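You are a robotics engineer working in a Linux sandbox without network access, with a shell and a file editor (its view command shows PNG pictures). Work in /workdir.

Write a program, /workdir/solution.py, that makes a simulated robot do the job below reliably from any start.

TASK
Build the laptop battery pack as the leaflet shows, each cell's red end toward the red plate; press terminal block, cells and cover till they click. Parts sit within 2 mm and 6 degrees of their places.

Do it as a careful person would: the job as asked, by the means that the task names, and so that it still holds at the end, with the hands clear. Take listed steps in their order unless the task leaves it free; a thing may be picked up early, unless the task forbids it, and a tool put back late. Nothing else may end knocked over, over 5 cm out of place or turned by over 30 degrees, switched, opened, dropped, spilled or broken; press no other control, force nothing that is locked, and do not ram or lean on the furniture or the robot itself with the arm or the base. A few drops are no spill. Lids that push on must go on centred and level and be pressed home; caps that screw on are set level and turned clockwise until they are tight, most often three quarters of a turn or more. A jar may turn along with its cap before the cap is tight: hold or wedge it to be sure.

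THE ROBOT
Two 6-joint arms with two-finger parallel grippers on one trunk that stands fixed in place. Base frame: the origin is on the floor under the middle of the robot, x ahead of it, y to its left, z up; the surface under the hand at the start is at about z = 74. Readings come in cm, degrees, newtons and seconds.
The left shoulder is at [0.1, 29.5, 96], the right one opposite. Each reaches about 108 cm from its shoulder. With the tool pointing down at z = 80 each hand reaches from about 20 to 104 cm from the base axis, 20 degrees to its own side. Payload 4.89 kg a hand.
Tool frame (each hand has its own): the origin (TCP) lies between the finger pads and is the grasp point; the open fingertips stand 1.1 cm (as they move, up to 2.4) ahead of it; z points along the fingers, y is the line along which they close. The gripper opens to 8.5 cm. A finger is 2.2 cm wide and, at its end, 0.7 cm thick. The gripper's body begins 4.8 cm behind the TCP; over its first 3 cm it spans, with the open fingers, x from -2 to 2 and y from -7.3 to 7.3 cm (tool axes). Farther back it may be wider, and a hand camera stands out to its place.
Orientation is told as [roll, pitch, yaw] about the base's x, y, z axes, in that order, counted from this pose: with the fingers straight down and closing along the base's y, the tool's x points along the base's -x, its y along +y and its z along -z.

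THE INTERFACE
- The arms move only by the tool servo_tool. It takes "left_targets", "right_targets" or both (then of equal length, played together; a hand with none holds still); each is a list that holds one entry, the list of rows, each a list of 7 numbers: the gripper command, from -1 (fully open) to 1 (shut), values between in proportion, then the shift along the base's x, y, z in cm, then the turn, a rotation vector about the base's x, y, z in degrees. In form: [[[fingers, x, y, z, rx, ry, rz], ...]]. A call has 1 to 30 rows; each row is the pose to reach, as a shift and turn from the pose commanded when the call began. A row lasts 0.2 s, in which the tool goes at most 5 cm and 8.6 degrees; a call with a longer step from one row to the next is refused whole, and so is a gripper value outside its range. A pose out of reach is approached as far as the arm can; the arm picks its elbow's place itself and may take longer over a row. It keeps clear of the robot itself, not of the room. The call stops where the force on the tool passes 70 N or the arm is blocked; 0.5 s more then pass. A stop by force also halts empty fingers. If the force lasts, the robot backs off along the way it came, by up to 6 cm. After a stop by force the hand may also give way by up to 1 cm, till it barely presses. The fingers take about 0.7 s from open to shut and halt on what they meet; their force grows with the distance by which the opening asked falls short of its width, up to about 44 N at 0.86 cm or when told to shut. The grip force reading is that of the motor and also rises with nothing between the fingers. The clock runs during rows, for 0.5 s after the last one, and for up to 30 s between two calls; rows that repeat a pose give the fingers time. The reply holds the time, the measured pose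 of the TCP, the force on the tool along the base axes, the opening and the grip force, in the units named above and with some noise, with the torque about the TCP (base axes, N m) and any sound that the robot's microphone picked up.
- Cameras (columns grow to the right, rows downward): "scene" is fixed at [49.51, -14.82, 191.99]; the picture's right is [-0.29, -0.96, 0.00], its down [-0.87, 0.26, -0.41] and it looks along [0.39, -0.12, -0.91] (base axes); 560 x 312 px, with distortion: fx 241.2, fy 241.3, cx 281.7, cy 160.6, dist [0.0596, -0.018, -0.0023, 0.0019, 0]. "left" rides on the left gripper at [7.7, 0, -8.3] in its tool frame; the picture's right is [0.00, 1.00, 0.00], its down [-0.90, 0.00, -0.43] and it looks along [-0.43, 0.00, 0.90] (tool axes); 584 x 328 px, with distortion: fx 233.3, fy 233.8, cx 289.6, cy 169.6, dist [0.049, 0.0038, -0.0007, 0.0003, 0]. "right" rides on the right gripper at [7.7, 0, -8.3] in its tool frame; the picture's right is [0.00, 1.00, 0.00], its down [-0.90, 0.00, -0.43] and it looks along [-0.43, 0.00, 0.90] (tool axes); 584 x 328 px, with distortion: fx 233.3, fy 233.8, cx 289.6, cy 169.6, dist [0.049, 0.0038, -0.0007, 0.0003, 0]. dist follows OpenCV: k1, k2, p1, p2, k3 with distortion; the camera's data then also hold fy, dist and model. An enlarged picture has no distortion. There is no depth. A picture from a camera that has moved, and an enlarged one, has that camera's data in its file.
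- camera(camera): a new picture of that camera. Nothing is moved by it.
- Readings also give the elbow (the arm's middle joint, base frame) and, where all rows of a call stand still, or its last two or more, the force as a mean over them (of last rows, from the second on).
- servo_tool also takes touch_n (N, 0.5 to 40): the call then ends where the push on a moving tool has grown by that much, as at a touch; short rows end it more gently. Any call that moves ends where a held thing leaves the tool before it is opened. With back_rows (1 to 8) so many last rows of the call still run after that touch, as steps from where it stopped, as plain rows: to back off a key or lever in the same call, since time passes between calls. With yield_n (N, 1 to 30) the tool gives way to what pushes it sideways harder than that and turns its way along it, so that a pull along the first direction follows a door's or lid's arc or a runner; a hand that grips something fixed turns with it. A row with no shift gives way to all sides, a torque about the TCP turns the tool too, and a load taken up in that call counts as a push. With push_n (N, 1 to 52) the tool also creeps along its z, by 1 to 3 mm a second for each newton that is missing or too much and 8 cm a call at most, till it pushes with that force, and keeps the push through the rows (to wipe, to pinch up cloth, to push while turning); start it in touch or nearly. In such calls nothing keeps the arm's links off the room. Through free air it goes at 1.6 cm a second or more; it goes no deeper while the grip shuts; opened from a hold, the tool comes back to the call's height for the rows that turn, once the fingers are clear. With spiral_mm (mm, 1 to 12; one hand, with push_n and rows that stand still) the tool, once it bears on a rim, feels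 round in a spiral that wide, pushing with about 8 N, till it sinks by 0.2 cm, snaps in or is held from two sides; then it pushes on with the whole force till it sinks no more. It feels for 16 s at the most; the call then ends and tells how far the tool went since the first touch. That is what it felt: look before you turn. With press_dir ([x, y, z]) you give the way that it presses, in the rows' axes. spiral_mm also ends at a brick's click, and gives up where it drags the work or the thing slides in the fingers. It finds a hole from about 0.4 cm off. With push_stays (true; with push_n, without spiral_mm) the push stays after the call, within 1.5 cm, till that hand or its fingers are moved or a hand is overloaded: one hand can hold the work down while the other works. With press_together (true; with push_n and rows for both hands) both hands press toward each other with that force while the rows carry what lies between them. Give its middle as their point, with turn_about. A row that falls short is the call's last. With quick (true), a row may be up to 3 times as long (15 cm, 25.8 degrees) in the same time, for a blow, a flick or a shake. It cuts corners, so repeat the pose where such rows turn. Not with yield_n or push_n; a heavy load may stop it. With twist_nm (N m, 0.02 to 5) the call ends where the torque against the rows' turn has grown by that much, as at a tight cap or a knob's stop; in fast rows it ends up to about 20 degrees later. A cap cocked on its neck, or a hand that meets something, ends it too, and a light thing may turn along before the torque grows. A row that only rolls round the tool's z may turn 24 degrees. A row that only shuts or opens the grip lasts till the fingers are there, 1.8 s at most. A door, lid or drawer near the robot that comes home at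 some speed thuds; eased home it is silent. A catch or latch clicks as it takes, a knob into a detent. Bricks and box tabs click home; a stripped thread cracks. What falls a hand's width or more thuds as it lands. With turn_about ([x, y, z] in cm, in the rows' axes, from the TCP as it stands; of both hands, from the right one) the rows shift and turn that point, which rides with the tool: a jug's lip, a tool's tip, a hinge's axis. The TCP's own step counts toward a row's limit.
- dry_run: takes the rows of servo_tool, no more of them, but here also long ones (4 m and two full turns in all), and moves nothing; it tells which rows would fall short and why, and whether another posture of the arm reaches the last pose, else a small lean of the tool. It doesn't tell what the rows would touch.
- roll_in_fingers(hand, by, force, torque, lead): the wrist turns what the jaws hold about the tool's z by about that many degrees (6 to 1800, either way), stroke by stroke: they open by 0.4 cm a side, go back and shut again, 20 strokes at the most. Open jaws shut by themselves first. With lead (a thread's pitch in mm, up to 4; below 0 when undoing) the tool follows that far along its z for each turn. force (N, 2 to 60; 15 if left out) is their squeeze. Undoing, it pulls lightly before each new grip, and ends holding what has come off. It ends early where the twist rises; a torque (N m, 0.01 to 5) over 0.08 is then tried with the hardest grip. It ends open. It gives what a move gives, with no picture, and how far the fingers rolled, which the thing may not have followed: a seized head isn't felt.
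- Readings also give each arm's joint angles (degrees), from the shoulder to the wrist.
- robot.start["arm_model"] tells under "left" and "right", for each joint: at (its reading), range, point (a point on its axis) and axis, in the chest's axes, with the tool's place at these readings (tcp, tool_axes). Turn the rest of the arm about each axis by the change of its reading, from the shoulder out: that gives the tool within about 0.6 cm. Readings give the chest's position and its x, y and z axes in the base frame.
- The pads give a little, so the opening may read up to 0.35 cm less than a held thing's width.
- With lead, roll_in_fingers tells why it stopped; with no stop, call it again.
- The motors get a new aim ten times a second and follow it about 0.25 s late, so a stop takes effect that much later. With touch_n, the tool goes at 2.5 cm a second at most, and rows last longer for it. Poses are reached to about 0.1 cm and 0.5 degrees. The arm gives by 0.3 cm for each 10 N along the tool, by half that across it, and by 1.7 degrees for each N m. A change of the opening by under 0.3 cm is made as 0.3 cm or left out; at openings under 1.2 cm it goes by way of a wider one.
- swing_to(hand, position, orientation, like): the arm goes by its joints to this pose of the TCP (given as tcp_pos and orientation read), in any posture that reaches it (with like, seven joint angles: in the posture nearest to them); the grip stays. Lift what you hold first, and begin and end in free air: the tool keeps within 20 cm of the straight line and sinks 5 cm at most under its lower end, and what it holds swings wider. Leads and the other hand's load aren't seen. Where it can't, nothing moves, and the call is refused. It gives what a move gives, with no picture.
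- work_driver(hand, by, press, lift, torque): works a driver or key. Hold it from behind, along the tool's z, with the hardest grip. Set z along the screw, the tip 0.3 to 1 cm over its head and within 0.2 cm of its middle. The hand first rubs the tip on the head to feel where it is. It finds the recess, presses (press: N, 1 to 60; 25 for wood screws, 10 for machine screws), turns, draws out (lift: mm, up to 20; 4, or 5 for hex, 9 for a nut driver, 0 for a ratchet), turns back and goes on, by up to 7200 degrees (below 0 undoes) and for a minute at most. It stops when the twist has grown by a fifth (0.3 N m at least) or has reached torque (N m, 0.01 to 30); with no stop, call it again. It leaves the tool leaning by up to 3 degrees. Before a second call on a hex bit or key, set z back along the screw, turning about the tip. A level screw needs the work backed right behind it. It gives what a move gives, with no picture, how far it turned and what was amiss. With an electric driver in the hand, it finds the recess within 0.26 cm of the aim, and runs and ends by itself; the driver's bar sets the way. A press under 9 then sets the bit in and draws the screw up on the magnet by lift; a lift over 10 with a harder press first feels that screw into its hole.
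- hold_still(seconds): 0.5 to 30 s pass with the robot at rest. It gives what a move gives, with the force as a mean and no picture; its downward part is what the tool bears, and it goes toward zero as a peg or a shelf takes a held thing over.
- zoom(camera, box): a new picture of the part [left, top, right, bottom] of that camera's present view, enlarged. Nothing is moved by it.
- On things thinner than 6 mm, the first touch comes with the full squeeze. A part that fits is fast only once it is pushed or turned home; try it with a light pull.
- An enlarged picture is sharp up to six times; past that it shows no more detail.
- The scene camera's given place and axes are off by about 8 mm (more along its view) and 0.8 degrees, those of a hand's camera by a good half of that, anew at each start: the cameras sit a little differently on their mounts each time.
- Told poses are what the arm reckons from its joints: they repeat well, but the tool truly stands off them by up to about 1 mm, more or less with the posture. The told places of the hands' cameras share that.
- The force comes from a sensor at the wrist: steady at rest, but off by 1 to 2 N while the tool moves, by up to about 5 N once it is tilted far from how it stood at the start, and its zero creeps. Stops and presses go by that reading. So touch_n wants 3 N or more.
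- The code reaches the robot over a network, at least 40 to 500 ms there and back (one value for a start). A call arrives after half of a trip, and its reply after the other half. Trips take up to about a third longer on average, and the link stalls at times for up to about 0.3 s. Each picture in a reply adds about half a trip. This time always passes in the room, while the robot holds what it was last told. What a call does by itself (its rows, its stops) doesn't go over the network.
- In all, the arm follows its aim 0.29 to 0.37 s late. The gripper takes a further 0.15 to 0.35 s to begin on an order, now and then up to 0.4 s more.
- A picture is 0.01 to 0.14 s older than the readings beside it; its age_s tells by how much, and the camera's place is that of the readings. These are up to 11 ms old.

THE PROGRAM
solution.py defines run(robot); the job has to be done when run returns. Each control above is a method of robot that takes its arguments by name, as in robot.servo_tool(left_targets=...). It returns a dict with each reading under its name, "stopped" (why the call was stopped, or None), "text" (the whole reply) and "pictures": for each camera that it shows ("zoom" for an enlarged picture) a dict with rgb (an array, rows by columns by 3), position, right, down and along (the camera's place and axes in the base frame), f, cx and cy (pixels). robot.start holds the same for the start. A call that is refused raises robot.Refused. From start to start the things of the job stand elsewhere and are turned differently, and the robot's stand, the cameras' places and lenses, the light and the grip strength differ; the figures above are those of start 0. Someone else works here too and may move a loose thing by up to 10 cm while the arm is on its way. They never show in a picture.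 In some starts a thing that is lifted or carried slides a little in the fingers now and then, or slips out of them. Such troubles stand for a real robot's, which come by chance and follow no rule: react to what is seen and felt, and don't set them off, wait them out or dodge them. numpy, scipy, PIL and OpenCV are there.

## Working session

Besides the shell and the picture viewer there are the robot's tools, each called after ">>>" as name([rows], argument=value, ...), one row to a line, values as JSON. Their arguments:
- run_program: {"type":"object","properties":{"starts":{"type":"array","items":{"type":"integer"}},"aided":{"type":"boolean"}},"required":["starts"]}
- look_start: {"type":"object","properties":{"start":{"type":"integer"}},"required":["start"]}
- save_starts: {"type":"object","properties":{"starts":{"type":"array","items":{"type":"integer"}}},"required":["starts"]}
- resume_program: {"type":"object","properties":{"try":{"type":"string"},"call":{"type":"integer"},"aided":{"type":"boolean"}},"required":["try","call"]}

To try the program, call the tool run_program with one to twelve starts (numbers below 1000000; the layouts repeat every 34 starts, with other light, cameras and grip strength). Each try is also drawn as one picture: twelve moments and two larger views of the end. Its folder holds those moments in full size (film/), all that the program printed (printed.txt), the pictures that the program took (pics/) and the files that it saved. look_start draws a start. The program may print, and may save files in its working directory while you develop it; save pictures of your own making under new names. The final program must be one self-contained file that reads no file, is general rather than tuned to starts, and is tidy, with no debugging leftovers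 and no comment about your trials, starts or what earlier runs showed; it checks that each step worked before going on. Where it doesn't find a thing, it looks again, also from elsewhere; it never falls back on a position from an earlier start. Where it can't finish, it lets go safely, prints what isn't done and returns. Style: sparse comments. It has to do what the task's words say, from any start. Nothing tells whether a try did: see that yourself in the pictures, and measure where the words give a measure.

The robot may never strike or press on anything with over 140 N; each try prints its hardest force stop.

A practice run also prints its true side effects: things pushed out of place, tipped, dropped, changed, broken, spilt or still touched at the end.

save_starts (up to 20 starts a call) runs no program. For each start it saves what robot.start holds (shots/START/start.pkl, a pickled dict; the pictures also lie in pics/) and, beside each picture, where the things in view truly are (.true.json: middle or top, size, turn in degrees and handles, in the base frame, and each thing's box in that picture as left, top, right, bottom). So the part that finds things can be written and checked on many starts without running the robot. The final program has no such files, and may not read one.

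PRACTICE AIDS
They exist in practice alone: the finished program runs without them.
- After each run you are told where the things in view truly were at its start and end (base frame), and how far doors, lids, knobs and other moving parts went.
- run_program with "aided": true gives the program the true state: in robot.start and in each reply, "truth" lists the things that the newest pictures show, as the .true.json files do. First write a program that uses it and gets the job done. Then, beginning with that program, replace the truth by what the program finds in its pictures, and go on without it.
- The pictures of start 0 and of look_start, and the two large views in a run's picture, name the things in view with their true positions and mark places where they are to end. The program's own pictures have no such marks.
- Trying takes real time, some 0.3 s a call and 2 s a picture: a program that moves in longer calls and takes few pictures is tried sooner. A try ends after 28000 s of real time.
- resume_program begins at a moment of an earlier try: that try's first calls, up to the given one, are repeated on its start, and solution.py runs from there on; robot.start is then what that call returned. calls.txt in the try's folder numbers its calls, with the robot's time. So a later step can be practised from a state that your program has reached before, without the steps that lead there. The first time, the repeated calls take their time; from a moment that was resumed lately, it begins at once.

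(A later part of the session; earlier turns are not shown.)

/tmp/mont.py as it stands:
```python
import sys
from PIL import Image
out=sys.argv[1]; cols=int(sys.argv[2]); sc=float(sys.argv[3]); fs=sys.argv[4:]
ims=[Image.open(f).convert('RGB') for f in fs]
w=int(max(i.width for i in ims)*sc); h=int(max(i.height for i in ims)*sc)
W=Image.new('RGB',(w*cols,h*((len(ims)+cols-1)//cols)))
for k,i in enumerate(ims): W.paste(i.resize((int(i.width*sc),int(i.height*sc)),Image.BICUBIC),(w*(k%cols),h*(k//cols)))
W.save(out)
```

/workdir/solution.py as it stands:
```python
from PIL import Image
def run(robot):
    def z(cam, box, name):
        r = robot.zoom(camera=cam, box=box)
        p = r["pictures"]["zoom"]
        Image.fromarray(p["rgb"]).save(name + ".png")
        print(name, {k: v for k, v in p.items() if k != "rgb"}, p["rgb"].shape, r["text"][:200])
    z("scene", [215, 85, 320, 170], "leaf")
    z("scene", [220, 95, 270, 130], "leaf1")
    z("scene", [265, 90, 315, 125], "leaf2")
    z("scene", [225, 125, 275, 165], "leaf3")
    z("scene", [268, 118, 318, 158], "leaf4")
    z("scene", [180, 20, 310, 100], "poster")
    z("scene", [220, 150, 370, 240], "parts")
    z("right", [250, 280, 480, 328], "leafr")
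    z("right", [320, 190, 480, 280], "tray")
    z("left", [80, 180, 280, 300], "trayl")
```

View /tmp/m.png

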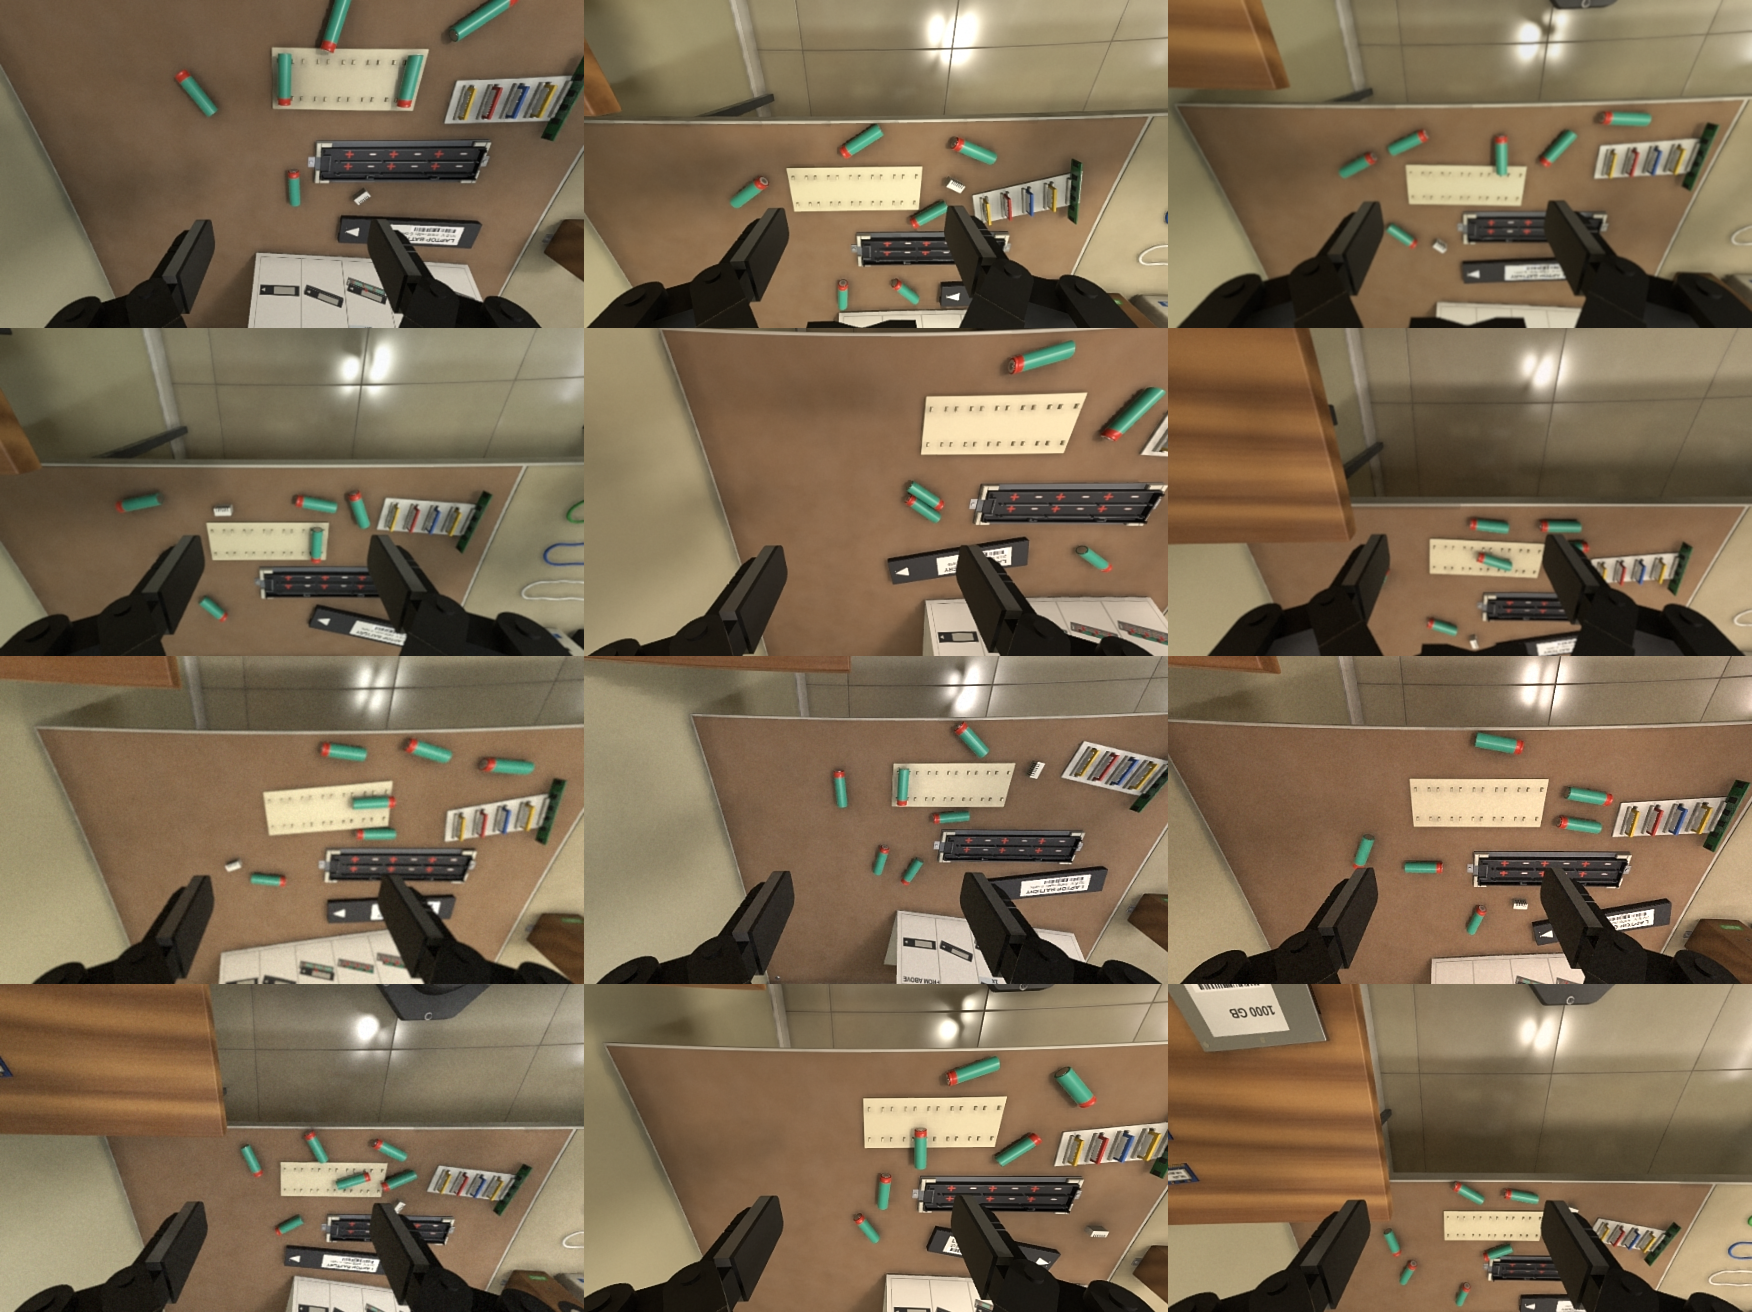

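```bash
mkdir -p /workdir/dev; cd /workdir; cat > dev/base.py <<'EOF'
import pickle, time
import numpy as np, cv2
from PIL import Image
from scipy.spatial.transform import Rotation as Rot
R0 = np.diag([-1.0, 1.0, -1.0])
def rot(yaw=0, pitch=0, roll=0):
    return Rot.from_euler("xyz", [roll, pitch, yaw], degrees=True).as_matrix() @ R0
class Arm:
    def __init__(s, robot, side):
        s.robot, s.side, s.last, s.g = robot, side, robot.start, -1.0
    @property
    def p(s): return np.array(s.last[s.side + "_tcp_pos"], float)
    @property
    def R(s):
        r, p, y = s.last[s.side + "_orientation"]
        return rot(y, p, r)
    def go(s, p=None, R=None, g=None, step=4.5, hold=0, **kw):
        if g is not None: s.g = g
        d = np.zeros(3) if p is None else np.array(p, float) - s.p
        w = np.zeros(3) if R is None else Rot.from_matrix(R @ s.R.T).as_rotvec(degrees=True)
        n = int(max(1, np.ceil(np.linalg.norm(d) / step), np.ceil(np.linalg.norm(w) / 8)))
        rows = [[s.g, *(d * k / n), *(w * k / n)] for k in range(1, n + 1)]
        rows += [rows[-1]] * hold
        s.last = s.robot.servo_tool(**{s.side + "_targets": [[[float(v) for v in r] for r in rows]]}, **kw)
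        return s.last
    def snap(s, name, box=None):
        r = s.robot.zoom(camera=s.side, box=box) if box else s.robot.camera(camera=s.side)
        pic = r["pictures"]["zoom" if box else s.side]
        Image.fromarray(pic["rgb"]).save(name + ".png")
        pickle.dump((pic, s.p, s.R, r.get("truth")), open(name + ".pkl", "wb"))
        return pic
    def mount(s):
        pic = s.robot.start["pictures"][s.side]
        st = s.robot.start
        r, p, y = st[s.side + "_orientation"]
        R = rot(y, p, r)
        C = np.array([pic["right"], pic["down"], pic["along"]]).T
        return R.T @ (pic["position"] - np.array(st[s.side + "_tcp_pos"])), R.T @ C
    def aim(s, target, dist, R):
        t, C = s.mount()
        return np.array(target) - R @ (t + C[:, 2] * dist)
EOF
cat dev/base.py > solution.py; cat >> solution.py <<'EOF'
def run(robot):
    a = Arm(robot, "right")
    print(a.mount())
    T = {t["name"]: t for t in robot.start["truth"]}
    sh = np.array([67.5, -33, 75])
    R = rot(0, 25)
    t0=time.time()
    r = a.go(a.aim(sh, 24, R), R, hold=2)
    print(time.time()-t0, r["text"], r["pictures"].keys(), list(r.keys()))
    a.snap("shell")
    for i, u in enumerate([160, 225, 290, 355, 420]):
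        a.snap(f"sh{i}", [u - 55, 138, u + 55, 200])
    print(time.time()-t0)
    R = rot(0, -15)
    a.go(a.aim(sh, 24, R), R, hold=2)
    a.snap("shellb")
    for i, u in enumerate([160, 225, 290, 355, 420]):
        a.snap(f"shb{i}", [u - 55, 138, u + 55, 200])
    R = rot(0, 0)
    a.go(a.aim([56, -18, 75], 22, R), R, hold=2)
    a.snap("stand")
    a.snap("stand0", [190, 110, 390, 222])
    a.go(a.aim([85, -38, 75], 22, R), R, hold=2)
    a.snap("term")
    a.snap("term0", [240, 142, 340, 198])
    a.go(a.aim([75, -16, 75], 22, R), R, hold=2)
    a.snap("cover")
EOF
python3 - <<'EOF'
import pickle,numpy as np,sys
sys.path.insert(0,'/workdir/dev')
from base import *
np.set_printoptions(precision=2,suppress=True)
class Rb: pass
for i in range(20):
    r=Rb(); r.start=pickle.load(open(f'/workdir/shots/{i}/start.pkl','rb'))
    for s in('left','right'):
        t,C=Arm(r,s).mount(); print(i,s,t,C[:,2],end=' | ')
    print()
EOF
```

```text
0 left [ 7.62  0.11 -8.38] [-0.43  0.    0.9 ] | 0 right [ 7.74  0.   -8.36] [-0.43 -0.    0.9 ] | 
1 left [ 7.62 -0.1  -8.37] [-0.43  0.    0.9 ] | 1 right [ 7.73  0.03 -8.34] [-0.43 -0.    0.9 ] | 
2 left [ 7.59 -0.03 -8.38] [-0.43 -0.    0.9 ] | 2 right [ 7.71  0.03 -8.34] [-0.43 -0.    0.9 ] | 
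3 left [ 7.59  0.11 -8.37] [-0.43 -0.    0.9 ] | 3 right [ 7.72 -0.03 -8.37] [-0.43  0.    0.9 ] | 
4 left [ 7.8  -0.05 -8.39] [-0.43 -0.    0.9 ] | 4 right [ 7.66 -0.02 -8.37] [-0.43  0.    0.9 ] | 
5 left [ 7.79  0.1  -8.37] [-0.43 -0.    0.9 ] | 5 right [ 7.65 -0.01 -8.35] [-0.43 -0.    0.9 ] | 
6 left [ 7.85 -0.02 -8.39] [-0.43 -0.    0.9 ] | 6 right [ 7.66  0.   -8.39] [-0.43 -0.    0.9 ] | 
7 left [ 7.76  0.09 -8.38] [-0.43 -0.    0.9 ] | 7 right [ 7.67 -0.07 -8.37] [-0.43 -0.    0.9 ] | 
8 left [ 7.56 -0.04 -8.37] [-0.43  0.    0.9 ] | 8 right [ 7.5   0.05 -7.92] [-0.43 -0.    0.9 ] | 
9 left [ 7.56 -0.05 -8.38] [-0.43  0.    0.9 ] | 9 right [ 7.73  0.01 -8.4 ] [-0.43  0.    0.9 ] | 
10 left [ 7.8  -0.06 -8.39] [-0.43  0.    0.9 ] | 10 right [ 7.65  0.04 -8.34] [-0.43  0.    0.9 ] | 
11 left [ 7.59 -0.03 -8.35] [-0.43  0.    0.9 ] | 11 right [ 7.7   0.02 -8.36] [-0.43 -0.    0.9 ] | 
12 left [ 7.6  -0.04 -8.37] [-0.43 -0.    0.9 ] | 12 right [ 7.69  0.02 -8.4 ] [-0.43 -0.    0.9 ] | 
13 left [ 7.81 -0.08 -8.4 ] [-0.43  0.    0.9 ] | 13 right [ 7.48  0.02 -7.99] [-0.43 -0.    0.9 ] | 
14 left [ 7.68 -0.08 -8.32] [-0.43  0.    0.9 ] | 14 right [ 7.71  0.05 -8.35] [-0.43 -0.    0.9 ] | 
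15 left [ 7.73 -0.16 -8.37] [-0.43 -0.    0.9 ] | 15 right [ 7.72  0.03 -8.36] [-0.43  0.    0.9 ] | 
16 left [ 7.77 -0.08 -8.39] [-0.43 -0.    0.9 ] | 16 right [ 7.68  0.04 -8.38] [-0.43 -0.    0.9 ] | 
17 left [ 7.77  0.1  -8.35] [-0.43 -0.    0.9 ] | 17 right [ 7.67 -0.02 -8.35] [-0.43 -0.    0.9 ] | 
18 left [ 7.66 -0.06 -8.38] [-0.43 -0.    0.9 ] | 18 right [ 7.7   0.04 -8.35] [-0.43 -0.    0.9 ] | 
19 left [ 7.74  0.08 -8.35] [-0.43 -0.    0.9 ] | 19 right [ 7.7  -0.01 -8.34] [-0.43 -0.    0.9 ] | 
```

>>> run_program(starts=[5], aided=true)

```text
start 5: the program ran to its end; ended at 18 s after 22 calls; force stops 0; side effects: none; picture: runs/003_start5/film.png
truly, at the start (base frame, cm): blue minus plate middle [56.5, -17.6, 75.4], turned -105.0 degrees; yellow link plate middle [54.8, -23.8, 75.4], turned -105.0 degrees; yellow link plate middle [57.3, -14.5, 75.4], turned -105.0 degrees; red plus plate middle [55.6, -20.7, 75.4], turned -105.0 degrees; protection board middle [58.2, -11.4, 75.3], turned -15.0 degrees; white terminal block middle [84.9, -37.6, 74.7], turned -158.0 degrees; lithium cell middle [56.7, -31.2, 74.9], turned -116.0 degrees; lithium cell middle [47.3, -30.5, 74.9], turned -144.0 degrees; lithium cell middle [48.0, -41.9, 74.9], turned -102.0 degrees; lithium cell middle [67.2, -57.2, 74.9], turned -9.0 degrees; lithium cell middle [77.0, -48.1, 74.9], turned 61.0 degrees; lithium cell middle [61.5, -66.0, 74.9], turned -55.0 degrees; battery pack cover middle [75.0, -16.4, 74.6], turned -92.0 degrees; cell cradle middle [55.0, -46.0, 74.5], turned -90.0 degrees; slotted parts stand middle [56.5, -17.6, 74.5], turned -105.0 degrees; battery pack shell middle [67.5, -33.0, 75.2], turned -90.0 degrees
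truly, at the end (base frame, cm): blue minus plate middle [56.5, -17.6, 75.4], turned -105.0 degrees; yellow link plate middle [54.8, -23.8, 75.4], turned -105.0 degrees; yellow link plate middle [57.3, -14.5, 75.4], turned -105.0 degrees; red plus plate middle [55.6, -20.7, 75.4], turned -105.0 degrees; protection board middle [58.2, -11.4, 75.3], turned -15.0 degrees; white terminal block middle [84.9, -37.6, 74.7], turned -158.0 degrees; lithium cell middle [56.7, -31.2, 74.9], turned -116.0 degrees; lithium cell middle [47.3, -30.5, 74.9], turned -144.0 degrees; lithium cell middle [48.0, -41.9, 74.9], turned -102.0 degrees; lithium cell middle [67.2, -57.2, 74.9], turned -9.0 degrees; lithium cell middle [77.0, -48.1, 74.9], turned 61.0 degrees; lithium cell middle [61.5, -66.0, 74.9], turned -55.0 degrees; battery pack cover middle [75.0, -16.4, 74.6], turned -92.0 degrees; slotted parts stand middle [56.5, -17.6, 74.5], turned -105.0 degrees; battery pack shell middle [67.5, -33.0, 75.2], turned -90.0 degrees; battery leaflet middle [98.7, -31.8, 87.3], turned -90.0 degrees
(array([ 7.65, -0.01, -8.35]), array([[-7.000e-04, -9.030e-01, -4.298e-01],
       [ 1.000e+00, -5.000e-04, -6.000e-04],
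       [ 3.000e-04, -4.298e-01,  9.030e-01]]))
1.4345626831054688 time: 2.5
left_tcp_pos: [56.0, 1.36, 104.66]
left_orientation: [0.0, 0.0, -0.1]
left_wrist_force: [0.1, 0.5, 0.1]
left_mean force: [-0.27, 0.21, 0.08]
left_ft_torque: [-0.06, 0.02, 0.0]
left_width: 8.51
left_grasp_force: 0.0
left_joint angles: [27.1, 19.9, 0.0, 80.5, 100.4, 90.0, 27.0]
left_elbow: [18.62, 34.8, 135.99]
right_tcp_pos: [70.69, -32.95, 88.17]
right_orientation: [-0.1, 24.9, 0.0]
right_wrist_force: [1.3, 0.8, -0.6]
right_mean force: [1.03, 0.52, -0.06]
right_ft_torque: [-0.11, 0.21, 0.07]
right_width: 8.51
right_grasp_force: 0.0
right_joint angles: [-3.3, 41.8, 0.0, 68.2, 85.1, 91.5, -3.0]
right_elbow: [34.32, -42.88, 127.69]
right joints allow a turn about the tool's z of: [170.0, -170.0]
chest position: [0.01, -0.0, 96.0]
chest axes: [[1.0, 0.0001, 0.0], [-0.0001, 1.0, 0.0], [0.0, 0.0, 1.0]] dict_keys([]) ['stopped', 'text', 'time', 'left_tcp_pos', 'left_orientation', 'left_wrist_force', 'left_mean force', 'left_ft_torque', 'left_width', 'left_grasp_force', 'left_joint angles', 'left_elbow', 'right_tcp_pos', 'right_orientation', 'right_wrist_force', 'right_mean force', 'right_ft_torque', 'right_width', 'right_grasp_force', 'right_joint angles', 'right_elbow', "right joints allow a turn about the tool's z of", 'chest position', 'chest axes', 'truth', 'pictures']
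6.373683452606201
```

```bash
cd /workdir/runs/003_start5; python3 - <<'EOF'
from PIL import Image
import glob
for f in glob.glob('*.png'):
    if f!='film.png': Image.open(f).rotate(180).save('/tmp/r_'+f)
EOF
cd /tmp; python3 mont.py m.png 3 1 r_sh4.png r_sh3.png r_sh2.png r_sh1.png r_sh0.png r_shell.png r_shb4.png r_shb3.png r_shb2.png r_shb1.png r_shb0.png r_shellb.png;  python3 mont.py m2.png 3 1 r_stand.png r_stand0.png r_term.png r_term0.png r_cover.png
```

```text
(no output)
```

View /tmp/m.png

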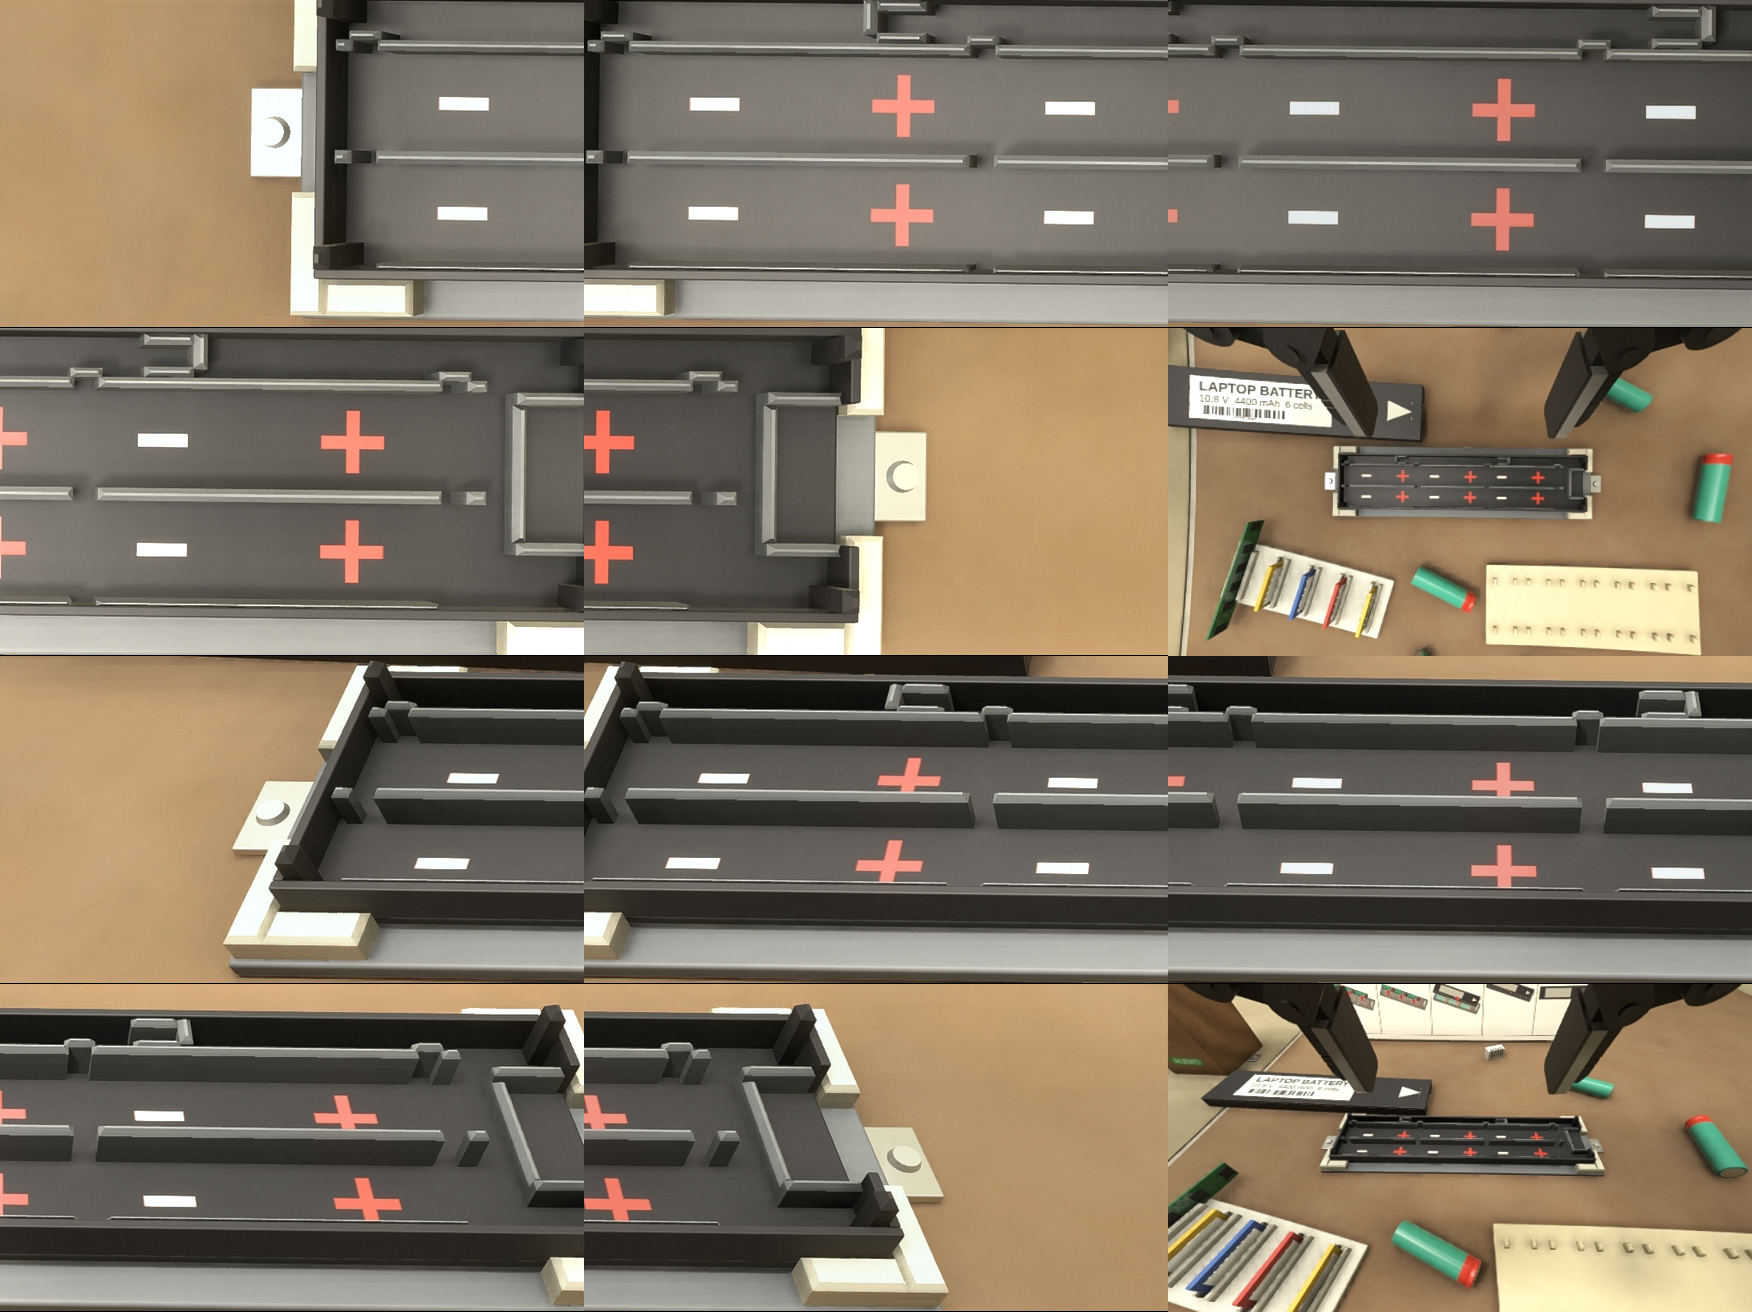

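View /tmp/m2.png

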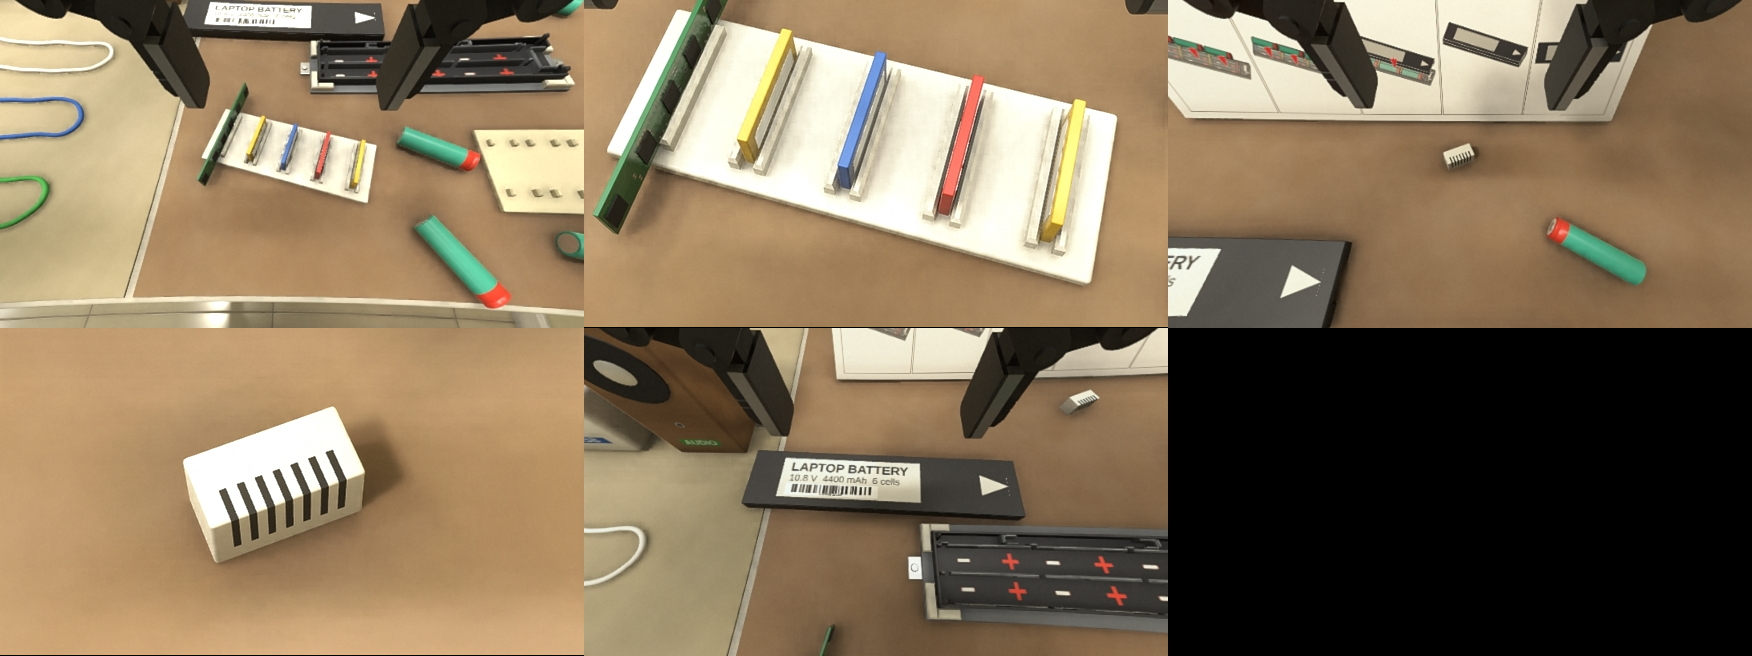

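```bash
cd /workdir; cat dev/base.py > solution.py; cat >> solution.py <<'EOF'
def zoom_at(a, name, P, half):
    t, C = a.mount()
    c = a.p + a.R @ t; M = a.R @ C
    q = M.T @ (np.array(P) - c)
    u, v = 289.6 + 233.3 * q[0] / q[2], 169.6 + 233.8 * q[1] / q[2]
    a.snap(name, [float(u - half), float(v - half * .56), float(u + half), float(v + half * .56)])
def run(robot):
    a = Arm(robot, "right")
    sh = np.array([67.5, -33, 74.6])
    k = 0
    for yaw, pitch, dist in [(0, 25, 22), (0, 0, 20), (0, 0, 30), (0, -20, 22), (0, 45, 24), (45, 10, 24), (90, 25, 22), (90, 0, 22), (135, 10, 22), (-45, 10, 24), (-90, 25, 22), (-90, 0, 22), (-135, 10, 22)]:
        R = rot(yaw, pitch)
        if yaw == -45:
            a.go(a.aim(sh, 26, rot(0, 10)), rot(0, 10))
        a.go(a.aim(sh, dist, R), R, hold=2)
        a.go(hold=2)
        print(k, a.p, a.last["right_orientation"], a.last["stopped"], a.last["right_joint angles"])
        for j, dy in enumerate([8.5, 0, -8.5]):
            try:
                zoom_at(a, f"v{k:02d}_{j}", sh + [0, dy, 0], 75 if abs(yaw) < 30 else 105)
            except robot.Refused as e: print(e)
        k += 1
    a.go([67.5, -33, 100], rot(0, 0))
    R = rot(0, -35)
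    a.go(a.aim([98.7, -31.8, 87.3], 36, R), R, hold=2)
    a.snap("leaf")
    for i in range(3):
        for j in range(3):
            a.snap(f"leaf{i}{j}", [150 + 95 * j - 10, 80 + 58 * i - 5, 150 + 95 * j + 105, 80 + 58 * i + 60])
    a.go([62, -55, 90], rot(0, 0), hold=2)
    a.go([76, -60, 80], rot(0, 0), hold=2)
    for g in [-1, -0.5, 0, 0.3, 0.5, 0.7, 0.85, 1]:
        a.go([76, -60, 77.2], rot(0, 0), g=g, hold=5)
        a.go([76, -60, 77.2], rot(0, 0), g=g, hold=2)
        a.snap(f"fing{g}", [160, 170, 420, 316])
        r = a.go([76, -60, 74.6], rot(0, 0), step=0.1, touch_n=4)
        print(g, r["right_width"], r["right_tcp_pos"], r["right_wrist_force"], r["stopped"], r["right_grasp_force"])
        r = robot.hold_still(seconds=0.5)
        print("   ", r["right_tcp_pos"], r["right_mean force"])
        a.last = r
        a.go([76, -60, 78], rot(0, 0))
EOF
```

```text
(no output)
```

>>> run_program(starts=[5])

```text
start 5: the program ran to its end; ended at 157 s after 128 calls; force stops 0; side effects: none; picture: runs/004_start5/film.png
truly, at the start (base frame, cm): blue minus plate middle [56.5, -17.6, 75.4], turned -105.0 degrees; yellow link plate middle [54.8, -23.8, 75.4], turned -105.0 degrees; yellow link plate middle [57.3, -14.5, 75.4], turned -105.0 degrees; red plus plate middle [55.6, -20.7, 75.4], turned -105.0 degrees; protection board middle [58.2, -11.4, 75.3], turned -15.0 degrees; white terminal block middle [84.9, -37.6, 74.7], turned -158.0 degrees; lithium cell middle [56.7, -31.2, 74.9], turned -116.0 degrees; lithium cell middle [47.3, -30.5, 74.9], turned -144.0 degrees; lithium cell middle [48.0, -41.9, 74.9], turned -102.0 degrees; lithium cell middle [67.2, -57.2, 74.9], turned -9.0 degrees; lithium cell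 middle [77.0, -48.1, 74.9], turned 61.0 degrees; lithium cell middle [61.5, -66.0, 74.9], turned -55.0 degrees; battery pack cover middle [75.0, -16.4, 74.6], turned -92.0 degrees; cell cradle middle [55.0, -46.0, 74.5], turned -90.0 degrees; slotted parts stand middle [56.5, -17.6, 74.5], turned -105.0 degrees; battery pack shell middle [67.5, -33.0, 75.2], turned -90.0 degrees
truly, at the end (base frame, cm): blue minus plate middle [56.5, -17.6, 75.4], turned -105.0 degrees; yellow link plate middle [54.8, -23.8, 75.4], turned -105.0 degrees; yellow link plate middle [57.3, -14.5, 75.4], turned -105.0 degrees; red plus plate middle [55.6, -20.7, 75.4], turned -105.0 degrees; protection board middle [58.2, -11.4, 75.3], turned -15.0 degrees; white terminal block middle [84.9, -37.6, 74.7], turned -158.0 degrees; lithium cell middle [56.7, -31.2, 74.9], turned -116.0 degrees; lithium cell middle [47.3, -30.5, 74.9], turned -144.0 degrees; lithium cell middle [48.0, -41.9, 74.9], turned -102.0 degrees; lithium cell middle [67.2, -57.2, 74.9], turned -9.0 degrees; lithium cell middle [77.0, -48.1, 74.9], turned 61.0 degrees; lithium cell middle [61.5, -66.0, 74.9], turned -55.0 degrees; battery pack cover middle [75.0, -16.4, 74.6], turned -92.0 degrees; cell cradle middle [55.0, -46.0, 74.5], turned -90.0 degrees; battery pack shell middle [67.5, -33.0, 75.2], turned -90.0 degrees; slotted parts stand middle [56.5, -17.6, 74.5], turned -105.0 degrees
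0.0, 104.9, 137.8, 97.0, -136.6]
9 [ 67.27 -32.77  88.22] [0.1, 10.2, -44.9] None [-6.5, 27.6, 0.0, 93.5, 113.2, 83.6, 38.0]
10 [ 67.49 -36.14  85.75] [0.4, 24.8, -89.9] None [-16.6, 27.5, 0.0, 101.5, 122.0, 66.2, 71.9]
11 [ 67.6  -31.23  86.13] [0.0, 0.2, -90.0] None [-2.5, 27.5, 0.0, 99.1, 126.6, 89.8, 87.5]
12 [ 67.33 -33.16  86.26] [-0.2, 9.6, -135.1] None [-7.4, 24.4, 0.0, 106.3, 136.5, 82.3, 128.1]
-1 8.51 [75.94, -60.01, 75.07] [0.3, 0.6, 1.1] stopped in row 25 (right hand): the force on the tool changed by as much as was asked; the commanded pose now lies on the row's line, as far along as the tool got 0.3
    [75.94, -60.01, 75.07] [0.61, 0.68, 0.78]
-0.5 6.43 [76.02, -60.0, 75.78] [0.4, 1.0, 1.0] stopped in row 19 (right hand): the force on the tool changed by as much as was asked; the commanded pose now lies on the row's line, as far along as the tool got 0.0
    [76.02, -60.0, 75.79] [0.26, 0.68, 0.59]
0 4.22 [76.04, -60.02, 76.18] [0.4, 0.3, 0.2] stopped in row 14 (right hand): the force on the tool changed by as much as was asked; the commanded pose now lies on the row's line, as far along as the tool got 0.0
    [76.04, -60.02, 76.18] [0.34, 0.37, -0.19]
0.3 3.04 [76.05, -59.97, 76.34] [0.9, -0.1, 0.8] stopped in row 13 (right hand): the force on the tool changed by as much as was asked; the commanded pose now lies on the row's line, as far along as the tool got 0.2
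    [76.05, -59.97, 76.35] [0.65, -0.07, 0.37]
0.5 2.11 [75.99, -59.96, 76.38] [-0.4, -0.6, 1.0] stopped in row 12 (right hand): the force on the tool changed by as much as was asked; the commanded pose now lies on the row's line, as far along as the tool got 0.0
    [75.99, -59.97, 76.39] [-0.3, -0.33, 0.69]
0.7 1.25 [76.04, -60.04, 76.42] [-0.2, -0.3, 0.8] stopped in row 10 (right hand): the force on the tool changed by as much as was asked; the commanded pose now lies on the row's line, as far along as the tool got 0.2
    [76.04, -60.04, 76.43] [-0.07, -0.32, 0.2]
0.85 0.64 [75.99, -60.07, 76.4] [-0.1, 0.9, 0.9] stopped in row 11 (right hand): the force on the tool changed by as much as was asked; the commanded pose now lies on the row's line, as far along as the tool got 0.2
    [75.99, -60.07, 76.4] [0.08, 0.86, 0.8]
1 0.0 [76.06, -59.96, 76.38] [0.2, -0.1, 0.2] stopped in row 12 (right hand): the force on the tool changed by as much as was asked; the commanded pose now lies on the row's line, as far along as the tool got 36.0
    [76.06, -59.96, 76.39] [0.22, -0.08, 0.28]
```

```bash
cd /workdir/runs/004_start5; head -12 printed.txt; python3 - <<'EOF'
from PIL import Image
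import glob
for f in glob.glob('*.png'):
    if f!='film.png': Image.open(f).rotate(180).save('/tmp/r_'+f)
EOF
cd /tmp; python3 mont.py m.png 3 1 r_leaf22.png r_leaf21.png r_leaf20.png r_leaf12.png r_leaf11.png r_leaf10.png r_leaf02.png r_leaf01.png r_leaf00.png r_leaf.png r_fing0.png r_fing0.85.png
```

```text
0 [ 70.72 -32.96  85.78] [0.2, 25.0, 0.2] None [-3.4, 43.1, 0.0, 69.5, 87.6, 91.3, -3.2]
1 [ 66.58 -33.02  84.33] [-0.2, -0.1, 0.1] None [-4.1, 27.6, 0.0, 102.3, 130.0, 90.2, -4.2]
2 [ 62.22 -32.91  93.33] [0.0, 0.2, -0.4] None [-4.4, 15.5, 0.0, 104.1, 119.4, 90.0, -4.0]
3 [ 61.92 -33.    84.81] [0.0, -19.9, 0.1] None [-5.4, 19.7, 0.0, 124.5, 164.1, 88.1, -5.2]
4 [ 75.04 -33.01  85.88] [0.2, 44.8, 0.3] None [-2.9, 67.6, 0.0, 25.5, 48.3, 92.1, -2.3]
5 [ 67.25 -33.17  88.26] [0.1, 10.0, 44.8] None [-1.5, 28.5, 0.0, 92.2, 113.8, 97.1, -45.8]
6 [ 67.48 -29.79  85.76] [-0.2, 25.1, 89.9] None [8.3, 32.3, 0.0, 94.7, 123.3, 114.8, -80.8]
7 [ 67.42 -34.79  86.13] [0.2, -0.2, 90.1] None [-5.9, 26.8, 0.0, 100.2, 126.8, 89.8, -95.9]
8 [ 67.34 -32.86  86.21] [0.1, 10.0, 134.9] None [-1.2, 25.7, 0.0, 104.9, 137.8, 97.0, -136.6]
9 [ 67.27 -32.77  88.22] [0.1, 10.2, -44.9] None [-6.5, 27.6, 0.0, 93.5, 113.2, 83.6, 38.0]
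10 [ 67.49 -36.14  85.75] [0.4, 24.8, -89.9] None [-16.6, 27.5, 0.0, 101.5, 122.0, 66.2, 71.9]
11 [ 67.6  -31.23  86.13] [0.0, 0.2, -90.0] None [-2.5, 27.5, 0.0, 99.1, 126.6, 89.8, 87.5]
```

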